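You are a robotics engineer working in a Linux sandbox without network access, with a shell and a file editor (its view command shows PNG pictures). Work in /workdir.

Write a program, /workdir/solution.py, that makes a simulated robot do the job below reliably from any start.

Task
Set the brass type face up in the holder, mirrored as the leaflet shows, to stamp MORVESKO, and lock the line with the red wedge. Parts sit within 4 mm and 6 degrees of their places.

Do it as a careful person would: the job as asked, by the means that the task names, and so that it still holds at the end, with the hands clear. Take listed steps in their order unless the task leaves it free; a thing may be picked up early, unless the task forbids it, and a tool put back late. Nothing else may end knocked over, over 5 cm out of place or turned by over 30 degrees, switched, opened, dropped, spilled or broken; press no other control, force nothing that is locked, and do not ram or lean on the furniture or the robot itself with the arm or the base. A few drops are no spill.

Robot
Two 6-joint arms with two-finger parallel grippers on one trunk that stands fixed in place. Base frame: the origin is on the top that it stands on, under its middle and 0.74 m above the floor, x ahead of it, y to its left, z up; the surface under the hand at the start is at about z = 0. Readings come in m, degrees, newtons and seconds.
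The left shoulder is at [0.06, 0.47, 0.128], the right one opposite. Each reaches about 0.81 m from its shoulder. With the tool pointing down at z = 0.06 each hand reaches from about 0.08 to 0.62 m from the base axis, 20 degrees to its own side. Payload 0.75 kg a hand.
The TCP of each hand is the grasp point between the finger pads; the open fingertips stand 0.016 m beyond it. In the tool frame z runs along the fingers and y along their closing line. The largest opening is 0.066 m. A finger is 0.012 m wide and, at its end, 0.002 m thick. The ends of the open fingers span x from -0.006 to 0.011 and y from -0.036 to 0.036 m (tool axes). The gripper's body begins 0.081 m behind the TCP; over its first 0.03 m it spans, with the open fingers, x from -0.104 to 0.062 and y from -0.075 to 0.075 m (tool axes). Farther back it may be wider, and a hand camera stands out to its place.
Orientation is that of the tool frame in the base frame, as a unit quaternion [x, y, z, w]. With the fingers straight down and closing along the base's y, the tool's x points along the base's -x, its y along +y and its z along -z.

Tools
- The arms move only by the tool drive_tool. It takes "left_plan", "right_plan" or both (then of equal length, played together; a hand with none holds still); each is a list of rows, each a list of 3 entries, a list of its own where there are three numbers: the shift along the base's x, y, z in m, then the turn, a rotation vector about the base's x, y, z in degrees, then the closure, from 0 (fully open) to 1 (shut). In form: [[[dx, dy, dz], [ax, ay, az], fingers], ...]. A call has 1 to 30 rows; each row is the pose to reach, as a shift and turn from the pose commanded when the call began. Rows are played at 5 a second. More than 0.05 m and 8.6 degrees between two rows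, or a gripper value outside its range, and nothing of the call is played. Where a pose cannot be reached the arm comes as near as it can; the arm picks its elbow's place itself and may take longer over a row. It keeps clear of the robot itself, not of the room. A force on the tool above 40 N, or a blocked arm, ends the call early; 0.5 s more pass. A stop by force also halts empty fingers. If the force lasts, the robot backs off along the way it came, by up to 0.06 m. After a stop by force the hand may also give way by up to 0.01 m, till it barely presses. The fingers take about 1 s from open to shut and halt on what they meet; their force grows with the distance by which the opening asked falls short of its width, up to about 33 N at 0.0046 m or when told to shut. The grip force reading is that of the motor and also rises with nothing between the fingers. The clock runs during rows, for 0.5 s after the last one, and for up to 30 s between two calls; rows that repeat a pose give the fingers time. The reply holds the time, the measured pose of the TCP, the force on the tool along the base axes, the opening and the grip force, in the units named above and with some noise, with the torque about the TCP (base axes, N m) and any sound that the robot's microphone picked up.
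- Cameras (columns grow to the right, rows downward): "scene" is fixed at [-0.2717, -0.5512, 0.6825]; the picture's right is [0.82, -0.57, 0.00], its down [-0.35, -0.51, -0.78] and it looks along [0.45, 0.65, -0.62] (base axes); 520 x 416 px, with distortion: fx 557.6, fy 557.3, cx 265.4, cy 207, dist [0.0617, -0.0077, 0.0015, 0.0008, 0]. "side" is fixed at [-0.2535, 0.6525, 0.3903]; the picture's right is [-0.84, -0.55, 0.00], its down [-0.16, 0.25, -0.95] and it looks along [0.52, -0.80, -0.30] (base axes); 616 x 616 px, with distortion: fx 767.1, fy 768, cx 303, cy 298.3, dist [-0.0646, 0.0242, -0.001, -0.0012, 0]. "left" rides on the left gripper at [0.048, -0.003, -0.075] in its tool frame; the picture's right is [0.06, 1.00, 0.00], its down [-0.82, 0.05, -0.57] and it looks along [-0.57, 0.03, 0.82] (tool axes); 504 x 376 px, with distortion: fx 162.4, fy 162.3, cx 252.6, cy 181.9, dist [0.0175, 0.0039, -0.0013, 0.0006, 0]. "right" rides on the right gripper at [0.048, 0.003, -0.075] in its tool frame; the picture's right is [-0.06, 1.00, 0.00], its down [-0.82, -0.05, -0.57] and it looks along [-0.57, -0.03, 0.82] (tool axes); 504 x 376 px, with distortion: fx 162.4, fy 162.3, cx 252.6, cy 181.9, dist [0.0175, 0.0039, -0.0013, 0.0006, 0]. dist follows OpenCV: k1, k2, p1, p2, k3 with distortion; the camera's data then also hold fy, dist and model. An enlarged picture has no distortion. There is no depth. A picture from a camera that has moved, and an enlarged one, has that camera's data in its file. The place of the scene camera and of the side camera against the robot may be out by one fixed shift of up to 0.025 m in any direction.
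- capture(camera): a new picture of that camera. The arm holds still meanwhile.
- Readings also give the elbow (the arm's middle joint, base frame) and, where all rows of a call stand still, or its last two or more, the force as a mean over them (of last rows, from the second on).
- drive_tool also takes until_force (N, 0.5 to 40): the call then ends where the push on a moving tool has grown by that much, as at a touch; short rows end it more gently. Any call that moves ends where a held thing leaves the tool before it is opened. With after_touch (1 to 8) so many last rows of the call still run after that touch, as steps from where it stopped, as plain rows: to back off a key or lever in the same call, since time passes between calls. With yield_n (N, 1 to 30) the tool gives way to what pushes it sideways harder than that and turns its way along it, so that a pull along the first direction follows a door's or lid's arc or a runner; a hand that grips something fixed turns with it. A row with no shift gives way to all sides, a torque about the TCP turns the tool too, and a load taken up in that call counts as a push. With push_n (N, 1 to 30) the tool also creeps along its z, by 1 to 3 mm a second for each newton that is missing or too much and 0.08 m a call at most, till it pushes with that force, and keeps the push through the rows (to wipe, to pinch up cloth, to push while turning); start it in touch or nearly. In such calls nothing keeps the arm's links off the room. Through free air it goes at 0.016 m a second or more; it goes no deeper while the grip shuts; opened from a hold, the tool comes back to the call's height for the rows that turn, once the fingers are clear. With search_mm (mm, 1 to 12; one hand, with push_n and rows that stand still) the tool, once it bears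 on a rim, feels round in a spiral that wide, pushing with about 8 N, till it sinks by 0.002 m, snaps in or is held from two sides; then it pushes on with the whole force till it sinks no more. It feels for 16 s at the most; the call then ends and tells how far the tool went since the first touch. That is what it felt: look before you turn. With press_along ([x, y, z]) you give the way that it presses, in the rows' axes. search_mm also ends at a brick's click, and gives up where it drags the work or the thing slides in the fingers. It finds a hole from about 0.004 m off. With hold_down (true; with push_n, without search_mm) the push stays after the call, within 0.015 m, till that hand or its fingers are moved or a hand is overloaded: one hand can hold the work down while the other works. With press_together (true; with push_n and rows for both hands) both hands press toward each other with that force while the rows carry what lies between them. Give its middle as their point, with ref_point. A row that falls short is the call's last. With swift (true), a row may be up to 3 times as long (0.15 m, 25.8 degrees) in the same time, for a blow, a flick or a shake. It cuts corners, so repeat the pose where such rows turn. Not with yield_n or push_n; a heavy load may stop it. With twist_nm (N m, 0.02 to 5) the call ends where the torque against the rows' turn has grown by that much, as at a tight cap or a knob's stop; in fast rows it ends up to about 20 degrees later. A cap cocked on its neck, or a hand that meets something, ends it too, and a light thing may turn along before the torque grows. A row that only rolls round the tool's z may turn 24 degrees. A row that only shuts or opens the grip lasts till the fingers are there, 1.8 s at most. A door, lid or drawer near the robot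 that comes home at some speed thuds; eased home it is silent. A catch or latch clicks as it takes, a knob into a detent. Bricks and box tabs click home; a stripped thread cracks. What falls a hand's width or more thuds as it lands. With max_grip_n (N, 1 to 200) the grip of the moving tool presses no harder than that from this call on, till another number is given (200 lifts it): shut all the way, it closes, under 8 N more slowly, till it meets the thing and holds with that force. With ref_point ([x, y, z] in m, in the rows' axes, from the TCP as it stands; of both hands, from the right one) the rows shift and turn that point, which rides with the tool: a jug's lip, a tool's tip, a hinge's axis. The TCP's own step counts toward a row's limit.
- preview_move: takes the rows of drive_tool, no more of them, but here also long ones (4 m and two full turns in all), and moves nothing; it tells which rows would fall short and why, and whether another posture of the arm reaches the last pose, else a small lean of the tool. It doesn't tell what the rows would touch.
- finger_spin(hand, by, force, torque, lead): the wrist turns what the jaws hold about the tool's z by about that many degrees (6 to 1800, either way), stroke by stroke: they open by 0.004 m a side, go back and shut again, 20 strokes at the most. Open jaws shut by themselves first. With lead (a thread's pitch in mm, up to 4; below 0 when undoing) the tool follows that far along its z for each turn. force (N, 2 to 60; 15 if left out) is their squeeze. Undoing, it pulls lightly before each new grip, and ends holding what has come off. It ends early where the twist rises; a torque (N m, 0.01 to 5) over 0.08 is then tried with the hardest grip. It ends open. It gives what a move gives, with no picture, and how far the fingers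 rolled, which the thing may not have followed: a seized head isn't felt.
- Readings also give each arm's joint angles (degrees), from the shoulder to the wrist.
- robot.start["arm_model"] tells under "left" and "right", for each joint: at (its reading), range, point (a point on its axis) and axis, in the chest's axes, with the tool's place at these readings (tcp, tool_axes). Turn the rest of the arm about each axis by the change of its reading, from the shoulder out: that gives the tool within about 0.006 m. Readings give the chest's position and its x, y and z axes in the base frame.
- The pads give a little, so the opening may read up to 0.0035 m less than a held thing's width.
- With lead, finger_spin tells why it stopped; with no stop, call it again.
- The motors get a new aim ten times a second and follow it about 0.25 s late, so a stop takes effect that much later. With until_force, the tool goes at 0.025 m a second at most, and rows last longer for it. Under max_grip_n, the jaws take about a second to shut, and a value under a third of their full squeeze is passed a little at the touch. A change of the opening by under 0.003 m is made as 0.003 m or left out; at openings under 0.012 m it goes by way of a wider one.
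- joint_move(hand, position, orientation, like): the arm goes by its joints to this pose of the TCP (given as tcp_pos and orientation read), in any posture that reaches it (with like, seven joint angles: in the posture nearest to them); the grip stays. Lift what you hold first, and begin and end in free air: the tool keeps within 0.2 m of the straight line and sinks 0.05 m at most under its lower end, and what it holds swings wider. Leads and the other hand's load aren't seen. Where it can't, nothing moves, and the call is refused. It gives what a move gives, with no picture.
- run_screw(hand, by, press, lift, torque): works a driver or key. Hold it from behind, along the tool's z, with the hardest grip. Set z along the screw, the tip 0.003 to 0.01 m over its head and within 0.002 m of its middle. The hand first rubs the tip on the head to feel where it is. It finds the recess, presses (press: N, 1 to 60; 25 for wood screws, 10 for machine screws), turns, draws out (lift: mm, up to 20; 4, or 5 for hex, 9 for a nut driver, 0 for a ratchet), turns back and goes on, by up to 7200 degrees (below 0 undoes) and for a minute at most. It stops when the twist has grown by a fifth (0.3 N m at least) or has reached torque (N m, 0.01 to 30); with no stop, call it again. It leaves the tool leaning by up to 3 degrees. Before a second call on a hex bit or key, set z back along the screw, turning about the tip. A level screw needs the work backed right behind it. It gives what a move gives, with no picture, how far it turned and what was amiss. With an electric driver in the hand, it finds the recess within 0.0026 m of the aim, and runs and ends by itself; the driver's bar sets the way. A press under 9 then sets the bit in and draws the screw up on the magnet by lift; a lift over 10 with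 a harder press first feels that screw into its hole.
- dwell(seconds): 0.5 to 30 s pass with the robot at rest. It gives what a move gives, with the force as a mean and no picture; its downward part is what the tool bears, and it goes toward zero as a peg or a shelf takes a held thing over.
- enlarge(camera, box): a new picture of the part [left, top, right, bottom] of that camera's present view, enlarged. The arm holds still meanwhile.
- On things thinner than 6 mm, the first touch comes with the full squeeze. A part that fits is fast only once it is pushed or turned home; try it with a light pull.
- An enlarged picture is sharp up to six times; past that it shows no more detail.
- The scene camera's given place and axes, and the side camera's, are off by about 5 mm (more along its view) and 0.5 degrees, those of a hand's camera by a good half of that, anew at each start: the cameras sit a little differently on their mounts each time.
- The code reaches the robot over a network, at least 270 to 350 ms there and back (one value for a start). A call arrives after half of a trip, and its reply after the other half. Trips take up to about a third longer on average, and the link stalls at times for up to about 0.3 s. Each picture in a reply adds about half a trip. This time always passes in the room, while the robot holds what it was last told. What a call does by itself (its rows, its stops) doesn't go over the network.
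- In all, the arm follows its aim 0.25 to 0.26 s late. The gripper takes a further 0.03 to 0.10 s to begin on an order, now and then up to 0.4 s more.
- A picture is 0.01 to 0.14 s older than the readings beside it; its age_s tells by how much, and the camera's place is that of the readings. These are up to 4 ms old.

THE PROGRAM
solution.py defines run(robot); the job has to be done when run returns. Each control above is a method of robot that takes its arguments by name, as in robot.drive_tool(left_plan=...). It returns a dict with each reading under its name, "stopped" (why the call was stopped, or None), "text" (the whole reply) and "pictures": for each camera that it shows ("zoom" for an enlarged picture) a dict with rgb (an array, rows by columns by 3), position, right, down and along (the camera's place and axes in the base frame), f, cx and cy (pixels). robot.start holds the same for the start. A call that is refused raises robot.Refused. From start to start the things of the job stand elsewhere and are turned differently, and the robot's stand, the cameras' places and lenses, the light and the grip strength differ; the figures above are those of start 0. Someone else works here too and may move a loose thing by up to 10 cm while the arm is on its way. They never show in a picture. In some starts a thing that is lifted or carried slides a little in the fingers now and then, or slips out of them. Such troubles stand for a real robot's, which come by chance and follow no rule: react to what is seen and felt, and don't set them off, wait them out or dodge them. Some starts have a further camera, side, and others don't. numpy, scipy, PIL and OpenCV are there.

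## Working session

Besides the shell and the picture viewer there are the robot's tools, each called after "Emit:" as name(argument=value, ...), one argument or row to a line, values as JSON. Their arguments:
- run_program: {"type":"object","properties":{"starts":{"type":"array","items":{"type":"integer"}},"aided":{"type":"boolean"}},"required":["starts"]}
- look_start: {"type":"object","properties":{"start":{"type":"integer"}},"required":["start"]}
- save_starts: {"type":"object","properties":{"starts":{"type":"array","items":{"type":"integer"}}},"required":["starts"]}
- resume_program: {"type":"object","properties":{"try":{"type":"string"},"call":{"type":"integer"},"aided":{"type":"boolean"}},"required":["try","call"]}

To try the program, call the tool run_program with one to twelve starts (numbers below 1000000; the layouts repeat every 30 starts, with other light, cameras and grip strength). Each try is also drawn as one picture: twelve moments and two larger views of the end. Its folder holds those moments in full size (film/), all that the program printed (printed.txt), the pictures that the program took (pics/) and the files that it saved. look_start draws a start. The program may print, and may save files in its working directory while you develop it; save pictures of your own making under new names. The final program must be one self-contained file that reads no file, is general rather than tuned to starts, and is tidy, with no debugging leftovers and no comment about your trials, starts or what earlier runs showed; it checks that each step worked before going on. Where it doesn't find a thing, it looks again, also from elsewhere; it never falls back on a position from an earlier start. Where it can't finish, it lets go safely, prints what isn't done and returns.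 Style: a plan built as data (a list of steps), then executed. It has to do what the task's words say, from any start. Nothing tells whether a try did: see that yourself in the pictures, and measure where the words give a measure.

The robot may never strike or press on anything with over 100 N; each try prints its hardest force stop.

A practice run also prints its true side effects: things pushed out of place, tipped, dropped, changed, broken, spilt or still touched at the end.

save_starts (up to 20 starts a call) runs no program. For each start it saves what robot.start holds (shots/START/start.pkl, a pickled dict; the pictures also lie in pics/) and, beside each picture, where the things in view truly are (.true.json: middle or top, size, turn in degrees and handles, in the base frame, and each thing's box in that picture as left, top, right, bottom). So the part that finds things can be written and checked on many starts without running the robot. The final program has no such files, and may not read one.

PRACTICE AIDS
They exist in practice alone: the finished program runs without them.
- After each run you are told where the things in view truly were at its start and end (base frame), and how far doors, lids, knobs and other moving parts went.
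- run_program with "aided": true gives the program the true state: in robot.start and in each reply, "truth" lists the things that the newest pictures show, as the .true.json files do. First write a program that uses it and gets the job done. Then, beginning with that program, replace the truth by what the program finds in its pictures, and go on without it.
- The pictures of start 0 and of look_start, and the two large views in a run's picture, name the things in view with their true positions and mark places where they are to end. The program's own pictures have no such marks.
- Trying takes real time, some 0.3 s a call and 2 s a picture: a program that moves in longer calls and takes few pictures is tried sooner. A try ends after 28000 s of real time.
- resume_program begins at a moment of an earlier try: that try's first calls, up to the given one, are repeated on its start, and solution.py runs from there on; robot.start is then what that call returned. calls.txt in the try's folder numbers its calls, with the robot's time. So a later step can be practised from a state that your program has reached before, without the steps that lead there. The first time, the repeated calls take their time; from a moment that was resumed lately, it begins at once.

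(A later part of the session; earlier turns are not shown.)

```bash
cd /workdir && ls && ls runs && wc -l src/*.py devtail.py && cat build.sh && cat src/10_geometry.py src/20_camera.py
```

```text
__pycache__
build.sh
core.py
dev.py
devtail.py
kin.py
pics
runs
shots
solution.py
src
start0
tmp
vis.py
003_start0
004_start0
005_start14
005_start2
005_start3
005_start5
006_start4
007_start4
008_start4
009_start1
010_start4
011_start1
011_start12
011_start18
012_start1
012_start4
  131 src/10_geometry.py
  276 src/20_camera.py
  320 src/30_arm.py
  322 src/40_seeing.py
  145 src/50_room.py
  140 src/60_plans.py
  485 src/70_job.py
   86 devtail.py
 1905 total
#!/bin/sh
cd /workdir; cat src/*.py > core.py
if [ "$1" = final ]; then cp core.py solution.py; else cat core.py devtail.py > solution.py; fi
python -c "import solution"
"""Set brass type in its holder and lock the line with the wedge.

Lengths are in metres. The world frame is tied to the ruling of the cutting mat, which every
hand-camera picture measures; each arm is calibrated against it while it works.
"""
from copy import copy
from dataclasses import dataclass, replace
from functools import cached_property, lru_cache
from itertools import islice, product

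import cv2
import numpy as np
from numpy.linalg import inv, norm
from scipy import ndimage
from scipy.optimize import least_squares
from scipy.spatial.transform import Rotation

LINE = "MORVESKO"
WEDGE, UNREAD = "wedge", "unread type"
SEQUENCE = [*LINE, WEDGE]
ALIKE_TURNS = {"O": (0, 180, 90, 270), "S": (0, 180)}
MM = 0.001
DEG = np.pi / 180

MAT_Z = 12 * MM
MAT_TINT = np.array([0.66, 1.0, 0.82])
RULING = 10 * MM
BOLD_RULING = 50 * MM

TYPE_DEPTH, TYPE_HEIGHT, RELIEF = 18 * MM, 21 * MM, 2 * MM
TYPE_WIDTHS = {"M": 19.0, "O": 17.2, "R": 14.9, "V": 16.1, "E": 13.2, "S": 14.0, "K": 15.5,
               "N": 16.7, "A": 18.0, "T": 14.5, UNREAD: 17.0}
WEDGE_SIZE = np.array([20, 18, 20.5]) * MM

# The holder's frame lies in the middle of the slot's mouth, with x toward the handle.
HOLDER_TOP = MAT_Z + 24 * MM
HOLDER_HALF = np.array([20.75, 86.2]) * MM
SLOT_HALF_LENGTH, SLOT_DEPTH = 74.3 * MM, 12 * MM

# Outlines of the mirrored faces in tenths of a millimetre, counterclockwise around the metal.
GLYPHS = {
    "M": [[-80, 70, -80, -70, -55, -70, -55, 23, 0, -54, 55, 24, 55, -70, 80, -70, 80, 70, 55, 70, 0, -10, -55, 70]],
    "O": [[value for angle in np.arange(20) * sense * np.pi / 10 for value in (a * np.cos(angle), b * np.sin(angle))]
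          for a, b, sense in ((72, 70, 1), (46, 44, -1))],
    "R": [[60, 70, -13, 69, -28, 64, -43, 55, -50, 46, -56, 34, -56, 19, -50, 7, -40, -4, -20, -14, -60, -62,
           -61, -70, -32, -70, 10, -18, 35, -18, 35, -69, 60, -69],
          [-30, 28, -24, 36, -10, 43, 34, 44, 35, 9, 1, 8, -14, 11, -27, 19]],
    "V": [[-66, 70, -10, -68, 10, -69, 67, 70, 40, 70, 0, -25, -39, 69]],
    "E": [[-52, 70, -51, 44, 26, 44, 26, 13, -32, 12, -31, -13, 26, -13, 26, -44, -52, -44, -52, -70, 52, -70, 52, 70]],
    "S": [[-5, 70, -25, 66, -42, 56, -50, 44, -30, 28, -24, 36, -15, 42, -4, 44, 10, 44, 26, 35, 27, 26, 22, 20,
           12, 16, -20, 11, -38, 2, -51, -12, -55, -30, -48, -47, -34, -60, -16, -67, 4, -68, 23, -65, 40, -56,
           50, -42, 30, -27, 24, -35, 14, -40, -10, -42, -26, -33, -27, -24, -22, -18, -14, -14, 20, -9, 38, -1,
           50, 13, 54, 32, 48, 49, 34, 62, 16, 69]],
    "K": [[-63, 69, -62, 60, 2, 8, -63, -62, -63, -69, -34, -69, 21, -9, 38, -22, 38, -69, 63, -69, 63, 69,
           38, 69, 37, 12, -33, 70]],
    "N": [[-69, 69, -69, -69, -43, -70, 43, 29, 43, -69, 69, -69, 69, 69, 44, 70, -43, -29, -43, 69]],
    "A": [[-9, 69, -75, -64, -76, -70, -48, -70, -33, -40, 33, -39, 49, -70, 75, -70, 75, -64, 10, 69],
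          [0, 30, 21, -14, -21, -13]],
    "T": [[-58, 70, -57, 42, -13, 43, -13, -70, 13, -70, 13, 42, 58, 42, 58, 69]],
}


class Trouble(Exception):
    """A step did not work."""


# ---------------------------------------------------------------------------- geometry

def unit(vector):
    return vector / norm(vector, axis=-1, keepdims=True)


def turn(rotvec):
    return Rotation.from_rotvec(rotvec).as_matrix()


def pose(rotation=np.eye(3), position=(0, 0, 0)):
    rotation = np.asarray(rotation)
    out = np.zeros(rotation.shape[:-2] + (4, 4))
    out[..., :3, :3], out[..., :3, 3], out[..., 3, 3] = rotation, position, 1
    return out


def shift(x=0.0, y=0.0, z=0.0):
    return pose(position=(x, y, z))


def spin(x=0.0, y=0.0, z=0.0):
    return pose(turn((x, y, z)))


def carry(frame, points):
    """Points given in a frame, expressed in that frame's parent."""
    return np.asarray(points) @ frame[:3, :3].T + frame[:3, 3]


def difference(a, b):
    """Shift and rotation vector that lead from pose b to pose a."""
    rotation = Rotation.from_matrix(a[..., :3, :3] @ np.swapaxes(b[..., :3, :3], -1, -2))
    return np.concatenate([a[..., :3, 3] - b[..., :3, 3], rotation.as_rotvec()], -1)


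def nudged(frame, step):
    """The frame shifted by step[:3] and turned about its own origin by step[3:]."""
    return pose(turn(step[3:]) @ frame[:3, :3], frame[:3, 3] + step[:3])


def heading(vector):
    return np.arctan2(vector[1], vector[0])


def box(frame, low, high):
    """A box between two corners in a frame, as its own frame and half sizes."""
    return frame @ shift(*np.add(low, high) / 2), np.subtract(high, low) / 2


def box_corners(frame, half):
    return carry(frame, np.array(list(product((-1, 1), repeat=3))) * half)


def box_distance(frame, half, points):
    """Distance of points from a box, negative inside it."""
    beyond = np.abs((points - frame[:3, 3]) @ frame[:3, :3]) - half
    return norm(np.maximum(beyond, 0), axis=-1) + np.minimum(beyond.max(-1), 0)


def hand_down(x, y, z, yaw=0.0, lean=0.0):
    """Fingertip pose; at yaw 0 the camera is on the -x side, and lean > 0 lowers its side."""
    return shift(x, y, z) @ spin(z=yaw) @ spin(y=np.pi - lean)


# ---------------------------------------------------------------------------- pictures

class View:
    """A picture with its lens; frame is the best known pose of the camera."""

    def __init__(self, picture):
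        self.rgb = np.asarray(picture["rgb"], np.float32)
        self.size = np.array(self.rgb.shape[1::-1])
        self.focal = np.array([picture["f"], picture.get("fy", picture["f"])])
        self.centre = np.array([picture["cx"], picture["cy"]])
        self.dist = np.asarray(picture.get("dist", np.zeros(5)), float)
        axes = np.column_stack([picture["right"], picture["down"], picture["along"]])
        self.as_read = pose(Rotation.from_matrix(axes).as_matrix(), picture["position"])
        self.frame, self.measured = self.as_read, False
        self.visible = np.pad(np.ones(self.size[::-1] - 4, np.uint8), 2)

    def _distort(self, flat):
        if not self.dist.any():
            return flat
        k1, k2, p1, p2, k3 = self.dist
        x, y = flat[..., 0], flat[..., 1]
        r = x * x + y * y
        gain = 1 + r * (k1 + r * (k2 + r * k3))
        return np.stack([x * gain + 2 * p1 * x * y + p2 * (r + 2 * x * x),
                         y * gain + p1 * (r + 2 * y * y) + 2 * p2 * x * y], -1)

    def rays(self, pixels):
        """Lines of sight in the camera's axes."""
        seen = (np.asarray(pixels, float) - self.centre) / self.focal
        flat = seen.copy()
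        for _ in range(8):
            flat += 0.9 * (seen - self._distort(flat))
        return np.concatenate([flat, np.ones(flat.shape[:-1] + (1,))], -1)

    def project(self, points):
        local = (np.asarray(points) - self.frame[:3, 3]) @ self.frame[:3, :3]
        flat = local[..., :2] / np.maximum(local[..., 2:], 1e-3)
        return self._distort(flat) * self.focal + self.centre

    def at_height(self, pixels, z):
        rays = self.rays(pixels) @ self.frame[:3, :3].T
        eye = self.frame[:3, 3]
        return eye + rays * (z - eye[2]) / np.minimum(rays[..., 2:], -1e-3)

    def hide(self, points):
        """Mark what lies behind these points' hull as not to be seen."""
        pixels = np.clip(self.project(points), -5000, 5000).astype(np.int32)
        cv2.fillConvexPoly(self.visible, cv2.convexHull(pixels), 0)

    def without(self, boxes):
        """The same picture with what lies behind these boxes hidden."""
        view = copy(self)
        view.visible = self.visible.copy()
        for frame, half in boxes:
            corners = box_corners(frame, half + MM)
            if ((corners - self.frame[:3, 3]) @ self.frame[:3, 2]).min() > 0.02:
                view.hide(corners)
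        return view

    def shows(self, pixels):
        column, row = np.moveaxis(np.clip(np.round(pixels), 0, self.size - 1).astype(int), -1, 0)
        return self.visible[row, column] > 0

    def scale(self, point):
        """Pixels per metre at that point."""
        return self.focal[0] / max((point - self.frame[:3, 3]) @ self.frame[:3, 2], 0.02)

    def facing(self, frame):
        """Cosine between a frame's z axis and the way to the camera."""
        return frame[:3, 2] @ unit(self.frame[:3, 3] - frame[:3, 3])

    @cached_property
    def _logs(self):
        return cv2.split(np.log(cv2.GaussianBlur(self.rgb, (0, 0), 0.8 if self.dist.any() else 1.5) + 5))

    @cached_property
    def light(self):
        return cv2.GaussianBlur(np.sqrt(self.rgb[..., :2].sum(2)), (0, 0), 0.8)

    @cached_property
    def pale(self):
        return cv2.GaussianBlur(np.sqrt(self.rgb[..., ::2].min(2)), (0, 0), 0.8)

    @cached_property
    def brass(self):
        r, g, b = self._logs
        return np.clip((g - b - 1.3 * np.abs(r - g - 0.06)) / 0.55, 0, 1)

    @cached_property
    def red(self):
        r, g, b = self._logs
        return np.clip((r - g - np.abs(g - b)) / 0.8, 0, 1)

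    @cached_property
    def grey(self):
        r, g, b = self._logs
        return np.clip(1.2 - np.hypot(r - g, g - b) / 0.35, 0, 1)


def sample(image, pixels):
    return ndimage.map_coordinates(image, [pixels[..., 1], pixels[..., 0]], order=1, mode="nearest")


def mat_tint(rgb):
    """The mat's colour in this picture relative to its green, as a list of one or none."""
    pixels = cv2.blur(rgb, (5, 5))[::4, ::4].reshape(-1, 3) + 1
    r, g, b = pixels.T
    mat = pixels[(g > 1.18 * r) & (g > 30) & (b > 0.5 * g) & (b < 1.25 * g)]
    return [np.median(mat / mat[:, 1:2], 0)] if len(mat) > 0.08 * len(pixels) else []


def mat_mask(rgb):
    r, g, b = cv2.split(cv2.GaussianBlur(rgb, (0, 0), 1.0) + 3)
    return (g > 1.13 * r) & (g > 1.02 * b) & (g > 22) & (b > 0.65 * g)


def edge_normals(view, points, directions):
    """Pixels of points on an edge, and the normals on the left of the edge's direction."""
    pixels = view.project(points)
    along = unit(view.project(points + directions * 1e-4) - pixels)
    return pixels, np.stack([along[:, 1], -along[:, 0]], 1)


def find_edges(image, pixels, normals, reach):
    """Where the image rises most steeply along each normal, and how steeply."""
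    steps = np.arange(-reach - 1, reach + 1.01, 0.5)
    profile = sample(image, pixels[:, None] + normals[:, None] * steps[:, None])
    rise, steps = profile[:, 2:] - profile[:, :-2], steps[1:-1]
    k = np.clip(np.argmax(rise * np.exp(-0.5 * (steps / reach) ** 2), 1), 1, len(steps) - 2)
    before, peak, after = (rise[np.arange(len(k)), k + i] for i in (-1, 0, 1))
    fraction = np.clip(0.5 * (before - after) / np.minimum(before - 2 * peak + after, -1e-9), -1, 1)
    return pixels + normals * (steps[k] + 0.5 * fraction)[:, None], peak


def along_edges(loops, spacing):
    """Points and directions along closed outlines."""
    points, directions = [], []
    for loop in loops:
        for a, b in zip(loop, np.roll(loop, -1, 0)):
            count = max(1, int(norm(b - a) / spacing))
            points += [a + (b - a) * (k + 0.5) / count for k in range(count)]
            directions += [unit(b - a)] * count
    return np.array(points), np.array(directions)


def fit_edges(frame, outline, sources, spread, reaches):
    """Move a frame till its outline lies on rising edges of the sources (view, image, least rise).

    spread says how far each degree of freedom may go. Returns the frame and the share of points that fit.
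    """
    step, share = np.zeros(6), 0.0
    for reach in reaches:
        moved, slopes, misses, found = nudged(frame, step), [], [], []
        points, directions = carry(moved, outline[0]), outline[1] @ moved[:3, :3].T
        for view, image, least_rise in sources:
            pixels, normals = edge_normals(view, points, directions)
            scale = view.scale(moved[:3, 3])
            edges, rise = find_edges(image, pixels, normals, max(reach * scale, 1.5))
            shown = view.shows(pixels)
            gradient = np.stack([((view.project(points + axis) - pixels) * normals).sum(1)
                                 for axis in np.eye(3) * 1e-5], 1) / 1e-5 / scale
            slopes += list(np.hstack([gradient, np.cross(points - moved[:3, 3], gradient)])[shown])
            misses += list(((edges - pixels) * normals).sum(1)[shown] / scale)
            found += list(rise[shown] > least_rise)
        if sum(found) < 12:
            return frame, 0.0
        slopes, misses, prior = np.array(slopes), np.array(misses), np.diag(1 / np.square(spread))
        weighted = slopes.T * np.array(found) / (1 + (misses / (0.4 * reach)) ** 2) / (0.3 * MM) ** 2
        step += np.linalg.solve(weighted @ slopes + prior, weighted @ misses - prior @ step)
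        share = np.mean(np.array(found) & (np.abs(misses) < 0.6 * reach))
    return nudged(frame, step), share


# ---------------------------------------------------------------------------- the mat's ruling

def ruling_pixels(view):
    """Points on thin bright lines of the mat: cell, subpixel place, tangent and strength."""
    sigma = 1.1
    on_mat = cv2.erode(mat_mask(view.rgb).astype(np.uint8), np.ones((5, 5), np.uint8), borderValue=0) > 0
    image = np.log(view.rgb.mean(2) + 8)
    smooth, dx, dy, dxx, dyy, dxy = (ndimage.gaussian_filter(image, sigma, order=order)
                                     for order in (0, (0, 1), (1, 0), (0, 2), (2, 0), (1, 1)))
    a, b = ndimage.gaussian_filter(dxx - dyy, 1.5), ndimage.gaussian_filter(2 * dxy, 1.5)
    angle = 0.5 * np.arctan2(-b, -a)
    nx, ny = np.cos(angle), np.sin(angle)
    curvature = dxx * nx * nx + 2 * dxy * nx * ny + dyy * ny * ny
    offset = -(dx * nx + dy * ny) / np.minimum(curvature, -1e-9)
    strength = np.hypot(a, b) * sigma ** 2
    ridge = on_mat & (np.abs(offset) < 0.6) & (curvature < 0) & (strength > 0.0025)
    cells = np.argwhere(ridge)[:, ::-1]
    normals = np.stack([nx[ridge], ny[ridge]], -1)
    pixels = cells + offset[ridge, None] * normals
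    drops = [sample(smooth, pixels) - sample(smooth, pixels + side * 2.3 * sigma * normals) for side in (1, -1)]
    even = np.minimum(*drops) > 0.25 * np.maximum(*drops)
    return cells[even], pixels[even], normals[even, ::-1] * (-1, 1), strength[ridge][even]


def ruling_rotation(view, cells, rays, tangents, strength):
    """Camera rotation that lays straight strokes along x or y, and the axis of each point's stroke."""
    rotation = view.frame[:3, :3]
    planes, world = unit(np.cross(rays, tangents)) @ rotation.T, rays @ rotation.T
    misfit = np.abs(planes[:, :2]) / np.sqrt(np.maximum(1 - world[:, :2] ** 2, 0.05))
    usable = (misfit.min(1) < 0.35) & (world[:, 2] < -0.4)
    strokes, runs_along = [], np.full(len(rays), -1)
    for axis in (0, 1):
        members = np.flatnonzero(usable & (misfit.argmin(1) == axis))
        canvas = np.zeros(view.rgb.shape[:2], np.uint8)
        canvas[cells[members, 1], cells[members, 0]] = 1
        labels = cv2.connectedComponents(cv2.dilate(canvas, np.ones((2, 2), np.uint8)))[1]
        labels = labels[cells[members, 1], cells[members, 0]]
        for label in np.flatnonzero(np.bincount(labels, minlength=1) >= 7):
            stroke = members[labels == label]
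            values, vectors = np.linalg.eigh(rays[stroke].T @ rays[stroke])
            if np.sqrt(max(values[0], 0) / len(stroke)) * view.focal[0] < 0.6:
                runs_along[stroke] = axis
                weight = min(len(stroke), 50) ** 2 * min(strength[stroke].mean() / 0.008, 1.5)
                strokes.append((vectors[:, 0], vectors[:, 1], axis, weight))
    if len(strokes) < 12:
        return None, runs_along
    planes, directions, axes, weights = map(np.array, zip(*strokes))
    each = np.arange(len(axes)), axes
    for tolerance in (0.15, 0.1, 0.06, 0.04, 0.025, 0.015, 0.012, 0.012):
        world = planes @ rotation.T
        lever = np.maximum(np.abs((directions @ rotation.T)[each]), 0.3)
        error, slope = world[each] / lever, np.cross(world, np.eye(3)[axes]) / lever[:, None]
        weighted = slope.T * weights / (1 + (error / tolerance) ** 2) ** 2
        rotation = turn(-np.linalg.solve(weighted @ slope + np.eye(3), weighted @ error)) @ rotation
    return rotation, runs_along


def ruling_pose(view):
    """Camera pose against a crossing of two bold lines, and how clearly those stand out; or None."""
    cells, pixels, tangents, strength = ruling_pixels(view)
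    if len(pixels) < 150:
        return None
    rays = unit(view.rays(pixels))
    rotation, runs_along = ruling_rotation(view, cells, rays, view.rays(pixels + tangents), strength)
    if rotation is None or min(np.sum(runs_along == 0), np.sum(runs_along == 1)) < 40:
        return None
    kept = runs_along >= 0
    rays, across, strength = rays[kept], 1 - runs_along[kept], strength[kept]
    each, trust = (np.arange(len(rays)), across), np.minimum(strength / 0.01, 1.5)

    world = rays @ rotation.T
    heights = (view.frame[2, 3] - MAT_Z) * np.exp(np.arange(-0.16, 0.16, 0.002))
    spread = (world[:, :2] / -world[:, 2:])[each]
    waves = np.exp(2j * np.pi * heights[:, None] * spread / RULING) * trust * world[:, 2] ** 4
    sums = np.stack([waves[:, across == axis].sum(1) for axis in (0, 1)], 1)
    best = np.argmax(np.abs(sums).sum(1))
    eye = np.append(-np.angle(sums[best]) / (2 * np.pi) * RULING, MAT_Z + heights[best])

    for tolerance in np.array([2, 2, 1.5, 1, 0.7, 0.5, 0.4, 0.3, 0.3]) * MM:
        world, height = rays @ rotation.T, eye[2] - MAT_Z
        reach = height * world / -world[:, 2:]
        place = (eye + reach)[each]
        gradient = np.eye(3)[across]
        gradient[:, 2] = reach[each] / height
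        blur = np.maximum(norm(reach, axis=1) * norm(gradient, axis=1) / 0.13, 0.8)
        slope = np.hstack([np.cross(reach, gradient), gradient]) / blur[:, None]
        error = (place - np.round(place / RULING) * RULING) / blur
        weighted = slope.T * trust / (1 + (error / tolerance) ** 2) ** 2
        step = -np.linalg.solve(weighted @ slope + 1e-7 * np.eye(6), weighted @ error)
        rotation, eye = turn(step[:3]) @ rotation, eye + step[3:]
    fitting = np.abs(error) < 0.5 * MM
    if trust[fitting].sum() < 0.8 * trust.sum():
        return None

    line, clarity = np.round(place / RULING).astype(int) % 5, []
    for axis in (0, 1):
        groups = [strength[fitting & (across == axis) & (line == k)] for k in range(5)]
        boldness = np.array([group.sum() / (len(group) + 10) for group in groups])
        eye[axis] -= boldness.argmax() * RULING
        clarity.append(boldness.max() / max(np.sort(boldness)[-2], 1e-6))
    return pose(rotation, eye), min(clarity)
```

```bash
cd /workdir && cat src/30_arm.py
```

```text
# ---------------------------------------------------------------------------- the arms

TCP_TO_TIP = shift(3 * MM, 0, 16 * MM)
FULL_OPENING = 66 * MM


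class Chain:
    """Closed-form kinematics of an arm, in the joint angles and TCP poses that the robot reads."""

    def __init__(self, start, name):
        model, used = start["arm_model"][name], [0, 1, 3, 4, 5, 6]
        points = np.array(model["point"])[used] + start["chest position"]
        tcp = np.array(model["tcp"]) + start["chest position"]
        self.shoulder, upper = points[1], points[2] - points[1]
        self.lengths = norm([upper, points[4] - points[2], tcp - points[4]], axis=1)
        self.bend = np.arccos(unit(upper)[2]) * np.sign(upper[0]) - model["at"][1] * DEG
        self.sense = np.sign(model["axis"][0][2])
        self.low, self.high = np.array(model["range"])[used].T * DEG + [[3 * DEG], [-3 * DEG]]
        self.low[2] = self.bend + 30 * DEG

    def forward(self, q):
        q = np.asarray(q)
        swing, pitch = self.sense * q[..., 0], q[..., 1]
        upper = Rotation.from_euler("ZY", np.stack([swing, pitch + self.bend], -1))
        fore = Rotation.from_euler("ZY", np.stack([swing, pitch + q[..., 2]], -1))
        tool = fore * Rotation.from_euler("ZYZ", q[..., 3:] * (self.sense, 1, self.sense))
        links = sum(link.apply((0, 0, length)) for link, length in zip((upper, fore, tool), self.lengths))
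        return pose(tool.as_matrix(), self.shoulder + links)

    def wrist(self, tcp):
        return tcp[..., :3, 3] - self.lengths[2] * tcp[..., :3, 2]

    def inverse(self, tcp):
        a, b, _ = self.lengths
        x, y, z = np.moveaxis(self.wrist(tcp) - self.shoulder, -1, 0)
        knee = np.arccos(np.clip((x * x + y * y + z * z - a * a - b * b) / (2 * a * b), -1, 1))
        upper = np.arctan2(np.hypot(x, y), z) - np.arctan2(b * np.sin(knee), a + b * np.cos(knee))
        swing = np.arctan2(y, x)
        fore = Rotation.from_euler("ZY", np.stack([swing, upper + knee], -1)).as_matrix()
        m = np.swapaxes(fore, -1, -2) @ tcp[..., :3, :3]
        return np.stack([self.sense * swing, upper - self.bend, knee + self.bend,
                         self.sense * np.arctan2(m[..., 1, 2], m[..., 0, 2]),
                         np.arccos(np.clip(m[..., 2, 2], -1, 1)),
                         self.sense * np.arctan2(m[..., 2, 1], -m[..., 2, 0])], -1)


class Halted(Trouble):
    """The robot ended a move by itself."""


class Hand:
    """An arm with its gripper and camera. Poses are true poses of the fingertips' middle."""

    ERROR_SPREAD = np.repeat([0.05, 8 * MM, 2 * MM, 0.005], [6, 3, 3, 3])
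    SIGHTING_SPREAD = np.repeat([0.4 * MM, 0.002], 3)
    SMALLEST_STEP = np.array([0.02, 0.05, 0.05, 0.12, 0.12, 0.15]) * DEG

    def __init__(self, robot, name, ruling):
        self.robot, self.name, self.ruling = robot, name, ruling
        self.chain = Chain(robot.start, name)
        self.side = np.sign(self.chain.shoulder[1])
        self.reading = robot.start
        self.mount_as_read = inv(self.tcp_as_read) @ View(robot.start["pictures"][name]).as_read
        self.mount = self.mount_as_read.copy()
        self.errors = np.zeros(15)
        self.sightings, self.tints = [], []
        self.lag = np.array([[-0.15, -1.6, -0.8, -0.1, -0.2, -0.1], [0.15, 0.1, 0.1, 0.1, 0.2, 0.1]]) * DEG
        self.aim, self.aim_known = self.joints, False
        self.closure = 0.0

    # ---- where the hand is

    @property
    def tcp_as_read(self):
        rotation = Rotation.from_quat(self.reading[self.name + "_orientation"])
        return pose(rotation.as_matrix(), self.reading[self.name + "_tcp_pos"])

    @property
    def joints(self):
        return self.chain.inverse(self.tcp_as_read)

    @property
    def opening(self):
        return self.reading[self.name + "_gripper_width"]

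    @property
    def tip(self):
        return self.tip_at(self.joints)

    @property
    def eye(self):
        """The camera's pose in the fingertip frame."""
        return inv(TCP_TO_TIP) @ self.mount

    def _camera_mount(self, errors):
        return self.mount @ pose(turn(errors[12:]), errors[9:12])

    def camera_at(self, q, errors=None):
        errors = self.errors if errors is None else errors
        return shift(*errors[6:9]) @ self.chain.forward(q + errors[:6]) @ self._camera_mount(errors)

    def tip_at(self, q):
        return self.camera_at(q) @ inv(self.eye)

    def joints_for(self, tip):
        tcp = shift(*-self.errors[6:9]) @ tip @ self.eye @ inv(self._camera_mount(self.errors))
        return self.chain.inverse(tcp) - self.errors[:6]

    def slack(self, tip):
        """Least distance of any joint from its limit; negative where the pose is out of reach."""
        q = self.joints_for(tip)
        return np.minimum(q - self.chain.low, self.chain.high - q).min(-1)

    # ---- calibration

    def learn(self, q, camera):
        """Refit joint offsets, base shift and camera mount to all sightings, the newest most."""
        self.sightings.append((q, camera))
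        joints, cameras = map(np.array, zip(*self.sightings))
        weights = np.ones((len(joints), 1)) / self.SIGHTING_SPREAD
        weights[-1] *= 4

        def misfit(errors):
            misses = difference(self.camera_at(joints, errors), cameras) * weights
            return np.append(misses, errors / self.ERROR_SPREAD)

        self.errors = least_squares(misfit, self.errors, x_scale=self.ERROR_SPREAD, max_nfev=5).x

    def _view(self, picture):
        view = View(picture)
        if view.dist.any():
            self.tints += mat_tint(view.rgb)
        if self.tints:
            view.rgb = view.rgb * (MAT_TINT / np.median(self.tints, 0)).astype(np.float32)
        view.joints = self.chain.inverse(view.as_read @ inv(self.mount_as_read))
        view.frame = self.camera_at(view.joints)
        view.tip = view.frame @ inv(self.eye)
        for finger in finger_points(self.opening):
            view.hide(carry(view.tip, finger))
        return view

    def look(self):
        """A wide picture; where it shows the mat, it also improves the calibration."""
        view = self._view(self.robot.capture(camera=self.name)["pictures"][self.name])
        camera = self.ruling.locate(view, inv(self.eye), known=len(self.sightings) >= 4)
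        if camera is not None:
            self.learn(view.joints, camera)
            view.frame, view.tip, view.measured = camera, camera @ inv(self.eye), True
        return view

    def zoom(self, wide, point, radius):
        """An enlarged picture around a point; wide is a picture taken from the same pose."""
        half = np.clip(radius * wide.scale(point), wide.size[1] / 12, wide.size[1] / 2) * wide.size / wide.size[1]
        middle = np.clip(wide.project(point), half, wide.size - half)
        part = [int(round(value)) for value in (*(middle - half), *(middle + half))]
        view = self._view(self.robot.enlarge(camera=self.name, box=part)["pictures"]["zoom"])
        view.measured = wide.measured
        return view

    # ---- motion

    def take_stand(self, q):
        """Go to these joint angles through free air; afterwards the commanded pose is known exactly."""
        tcp = self.chain.forward(q)
        self.reading = self.robot.joint_move(hand=self.name, position=tcp[:3, 3].tolist(),
                                             orientation=Rotation.from_matrix(tcp[:3, :3]).as_quat().tolist())
        self.aim_known = not self.reading["stopped"]
        self.aim = np.array(q) if self.aim_known else self.joints

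    def back_off(self, height):
        """After a halt: rise to a height and learn the commanded pose anew."""
        self.aim = self.joints
        rise = max(height - self.tip[2, 3], 5 * MM)
        count = int(rise / (15 * MM)) + 1
        rows = [[[0, 0, rise * min(row / count, 1)], [0, 0, 0], self.closure] for row in range(1, count + 3)]
        self.reading = self.robot.drive_tool(**{self.name + "_plan": rows})
        self.take_stand(np.minimum(self.joints, self.chain.high))

    def _rows(self, aims):
        steps = difference(self.chain.forward(aims), self.chain.forward(self.aim))
        return [[step[:3].tolist(), (step[3:] / DEG).tolist(), self.closure] for step in steps]

    def find_swing_limit(self):
        """Ask how far the arm may swing toward the trunk."""
        free, blocked = 55 * DEG, 95 * DEG
        for _ in range(8):
            trial = np.array([(free + blocked) / 2, 0.45, 1.35, 0, np.pi - 1.8, 0])
            rows = self._rows(np.array([np.append(55 * DEG, trial[1:]), trial]))
            reply = self.robot.preview_move(**{self.name + "_plan": rows})
            free, blocked = (free, trial[0]) if "fall short" in reply["text"] else (trial[0], blocked)
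        self.chain.high[0] = free - 0.75 * DEG

    def play(self, targets, **options):
        """Drive through these commanded joint angles, a row each unless a step is too long."""
        aims = [self.aim]
        for target in np.minimum(targets, self.chain.high + (0.25 * DEG, 1, 1, 1, 1, 1)):
            step = difference(*self.chain.forward([target, aims[-1]]))
            count = int(max(norm(step[:3]) / (40 * MM), norm(step[3:]) / (7.5 * DEG))) + 1
            aims += list(np.linspace(aims[-1], target, count + 1)[1:])
        aims = np.array(aims[1:])
        while len(aims):
            too_far = np.append(np.abs(aims - self.aim)[:30].sum(1) > 170 * DEG, True)
            count = max(1, np.argmax(too_far))
            self.reading = self.robot.drive_tool(**{self.name + "_plan": self._rows(aims[:count])}, **options)
            if self.reading["stopped"] or "out of reach" in self.reading["text"]:
                self.aim, self.aim_known = self.joints, False
                raise Halted(self.reading["stopped"] or "a pose was out of reach")
            self.aim, aims = aims[count - 1], aims[count:]

    def way(self, start, goal, pace):
        """Joint angles along a straight line of the wrist, with the tool's height changing evenly."""
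        ends = self.chain.forward([start, goal])
        wrists = self.chain.wrist(ends)
        step = difference(ends[1], ends[0])
        twist = abs((goal - start)[[0, 3, 5]] @ (1, 0, -1)) + abs((goal - start)[[1, 2, 4]].sum())
        count = int(max(1, np.ceil(norm(step[:3]) / pace), np.ceil(max(twist, norm(step[3:])) / (5 * DEG))))
        share = np.linspace(0, 1, count + 1)[1:, None]
        poses = self.chain.forward(start + (goal - start) * share)
        poses[:, :3, 3] += wrists[0] + (wrists[1] - wrists[0]) * share - self.chain.wrist(poses)
        poses[:, 2, 3] = ends[0, 2, 3] + step[2] * share[:, 0]
        return self.chain.inverse(poses)

    def move(self, *tips, pace=30 * MM, free=True):
        """Go straight from pose to pose, leading each joint by its friction; free moves refine that lead."""
        start, aims = self.joints, []
        for goal in map(self.joints_for, tips):
            way = self.way(start, goal, pace)
            steps = np.diff(np.vstack([start, way]), axis=0)
            sense = np.sign(steps) * (np.abs(steps) * len(way) > self.SMALLEST_STEP)
            led = way + self.lag.mean(0) + sense * np.diff(self.lag, axis=0) / 2
            start, aims = goal, [*aims, *led, led[-1]]
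        self.play(aims)
        if free:
            trailing = self.aim - self.joints
            for joint in np.flatnonzero(sense[-1]):
                side = int(sense[-1, joint] > 0)
                self.lag[side, joint] += 0.8 * (trailing[joint] - self.lag[side, joint])

    def settle(self, tip, tolerance=(0.7 * MM,) * 3, tries=6):
        """Repeat the move till the fingertips are within tolerance along the world's axes."""
        for _ in range(tries):
            self.move(tip, pace=15 * MM)
            miss = difference(self.tip, tip)
            if np.all(np.abs(miss[:3]) < tolerance) and norm(miss[3:]) < 0.8 * DEG:
                break
        return miss

    def set_opening(self, opening, **options):
        self.closure = float(np.clip(1 - opening / FULL_OPENING, 0, 1))
        self.play([self.aim] * 2, **options)


class Ruling:
    """Ties camera poses that are known only up to a bold square of the mat to one world frame."""

    def __init__(self):
        self.origin = None

    def locate(self, view, to_tip, known):
        """The camera's true pose, or None; known says that the predicted pose is good to a few mm."""
        found = ruling_pose(view)
        if found is None:
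            return None
        camera, clarity = found
        offset = (view.frame @ to_tip - camera @ to_tip)[:2, 3]
        if self.origin is None and clarity > 1.45:
            self.origin = offset
        if self.origin is None or not (known or clarity > 1.45):
            return None
        period, limit = (BOLD_RULING, 9 * MM if known else 25 * MM) if clarity > 1.45 else (RULING, 2.5 * MM)
        camera[:2, 3] += self.origin + np.round((offset - self.origin) / period) * period
        miss = difference(camera @ to_tip, view.frame @ to_tip)
        return camera if norm(miss[:3]) < limit and norm(miss[3:]) < (3 if known else 12) * DEG else None


def finger_outline(opening):
    """Points and directions on the open fingers' outline as the hand camera sees it."""
    points, directions = [], []
    for side in (-1, 1):
        outer, inner = np.array([4.88, 0, -0.1]) * MM, np.array([-4.88, 0, 0.1]) * MM
        back = outer + np.array([0, 2.46, 0]) * MM
        edges = ((back + np.array([2.64, 8.33, -16]) * MM, back, 16), (outer, inner, 10),
                 (inner, inner + np.array([-5.45, 1.47, -16]) * MM, 14))
        for a, b, count in edges:
            a, b = ((end + (0, opening / 2, 0)) * (1, side, 1) for end in (a, b)[::side])
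            points += [a + (b - a) * share for share in np.linspace(0.12, 0.88, count)]
            directions += [unit(a - b)] * count
    return np.array(points), np.array(directions)


def sight_fingers(hand):
    """Correct the camera's place on the gripper by the open fingertips seen against the mat."""
    wide = hand.look()
    view = hand.zoom(wide, carry(wide.tip, (0, 0, -3 * MM)), 40 * MM)
    view.frame, on_mat = hand.eye, mat_mask(view.rgb)
    if on_mat.mean() < 0.3:
        return False
    image = cv2.GaussianBlur(view.rgb[..., 1].astype(np.float32), (0, 0), 1.0)
    image = np.minimum(image / np.median(image[on_mat]), 0.8)
    points, directions = finger_outline(hand.opening)
    _, normals = edge_normals(view, points, directions)
    trials = np.array(list(product(np.arange(-7, 8) * MM, repeat=3)))
    pixels = view.project(points - trials[:, None])
    offset = trials[np.argmax((sample(image, pixels + 4 * normals) - sample(image, pixels - 4 * normals)).sum(1))]
    for reach in (6, 4, 3, 2):
        pixels, normals = edge_normals(view, points - offset, directions)
        edges, rise = find_edges(image, pixels, normals, reach)
        clear = rise > 0.04
        if clear.mean() < 0.6:
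            return False
        fit = least_squares(lambda mm: ((view.project(points - mm * MM) - edges) * normals).sum(1)[clear],
                            offset / MM, loss="cauchy", f_scale=0.5)
        offset = fit.x * MM
    if np.mean(np.abs(fit.fun) < 1.0) < 0.7:
        return False
    hand.mount = shift(*offset) @ hand.mount
    hand.learn(*hand.sightings.pop())
    return True
```

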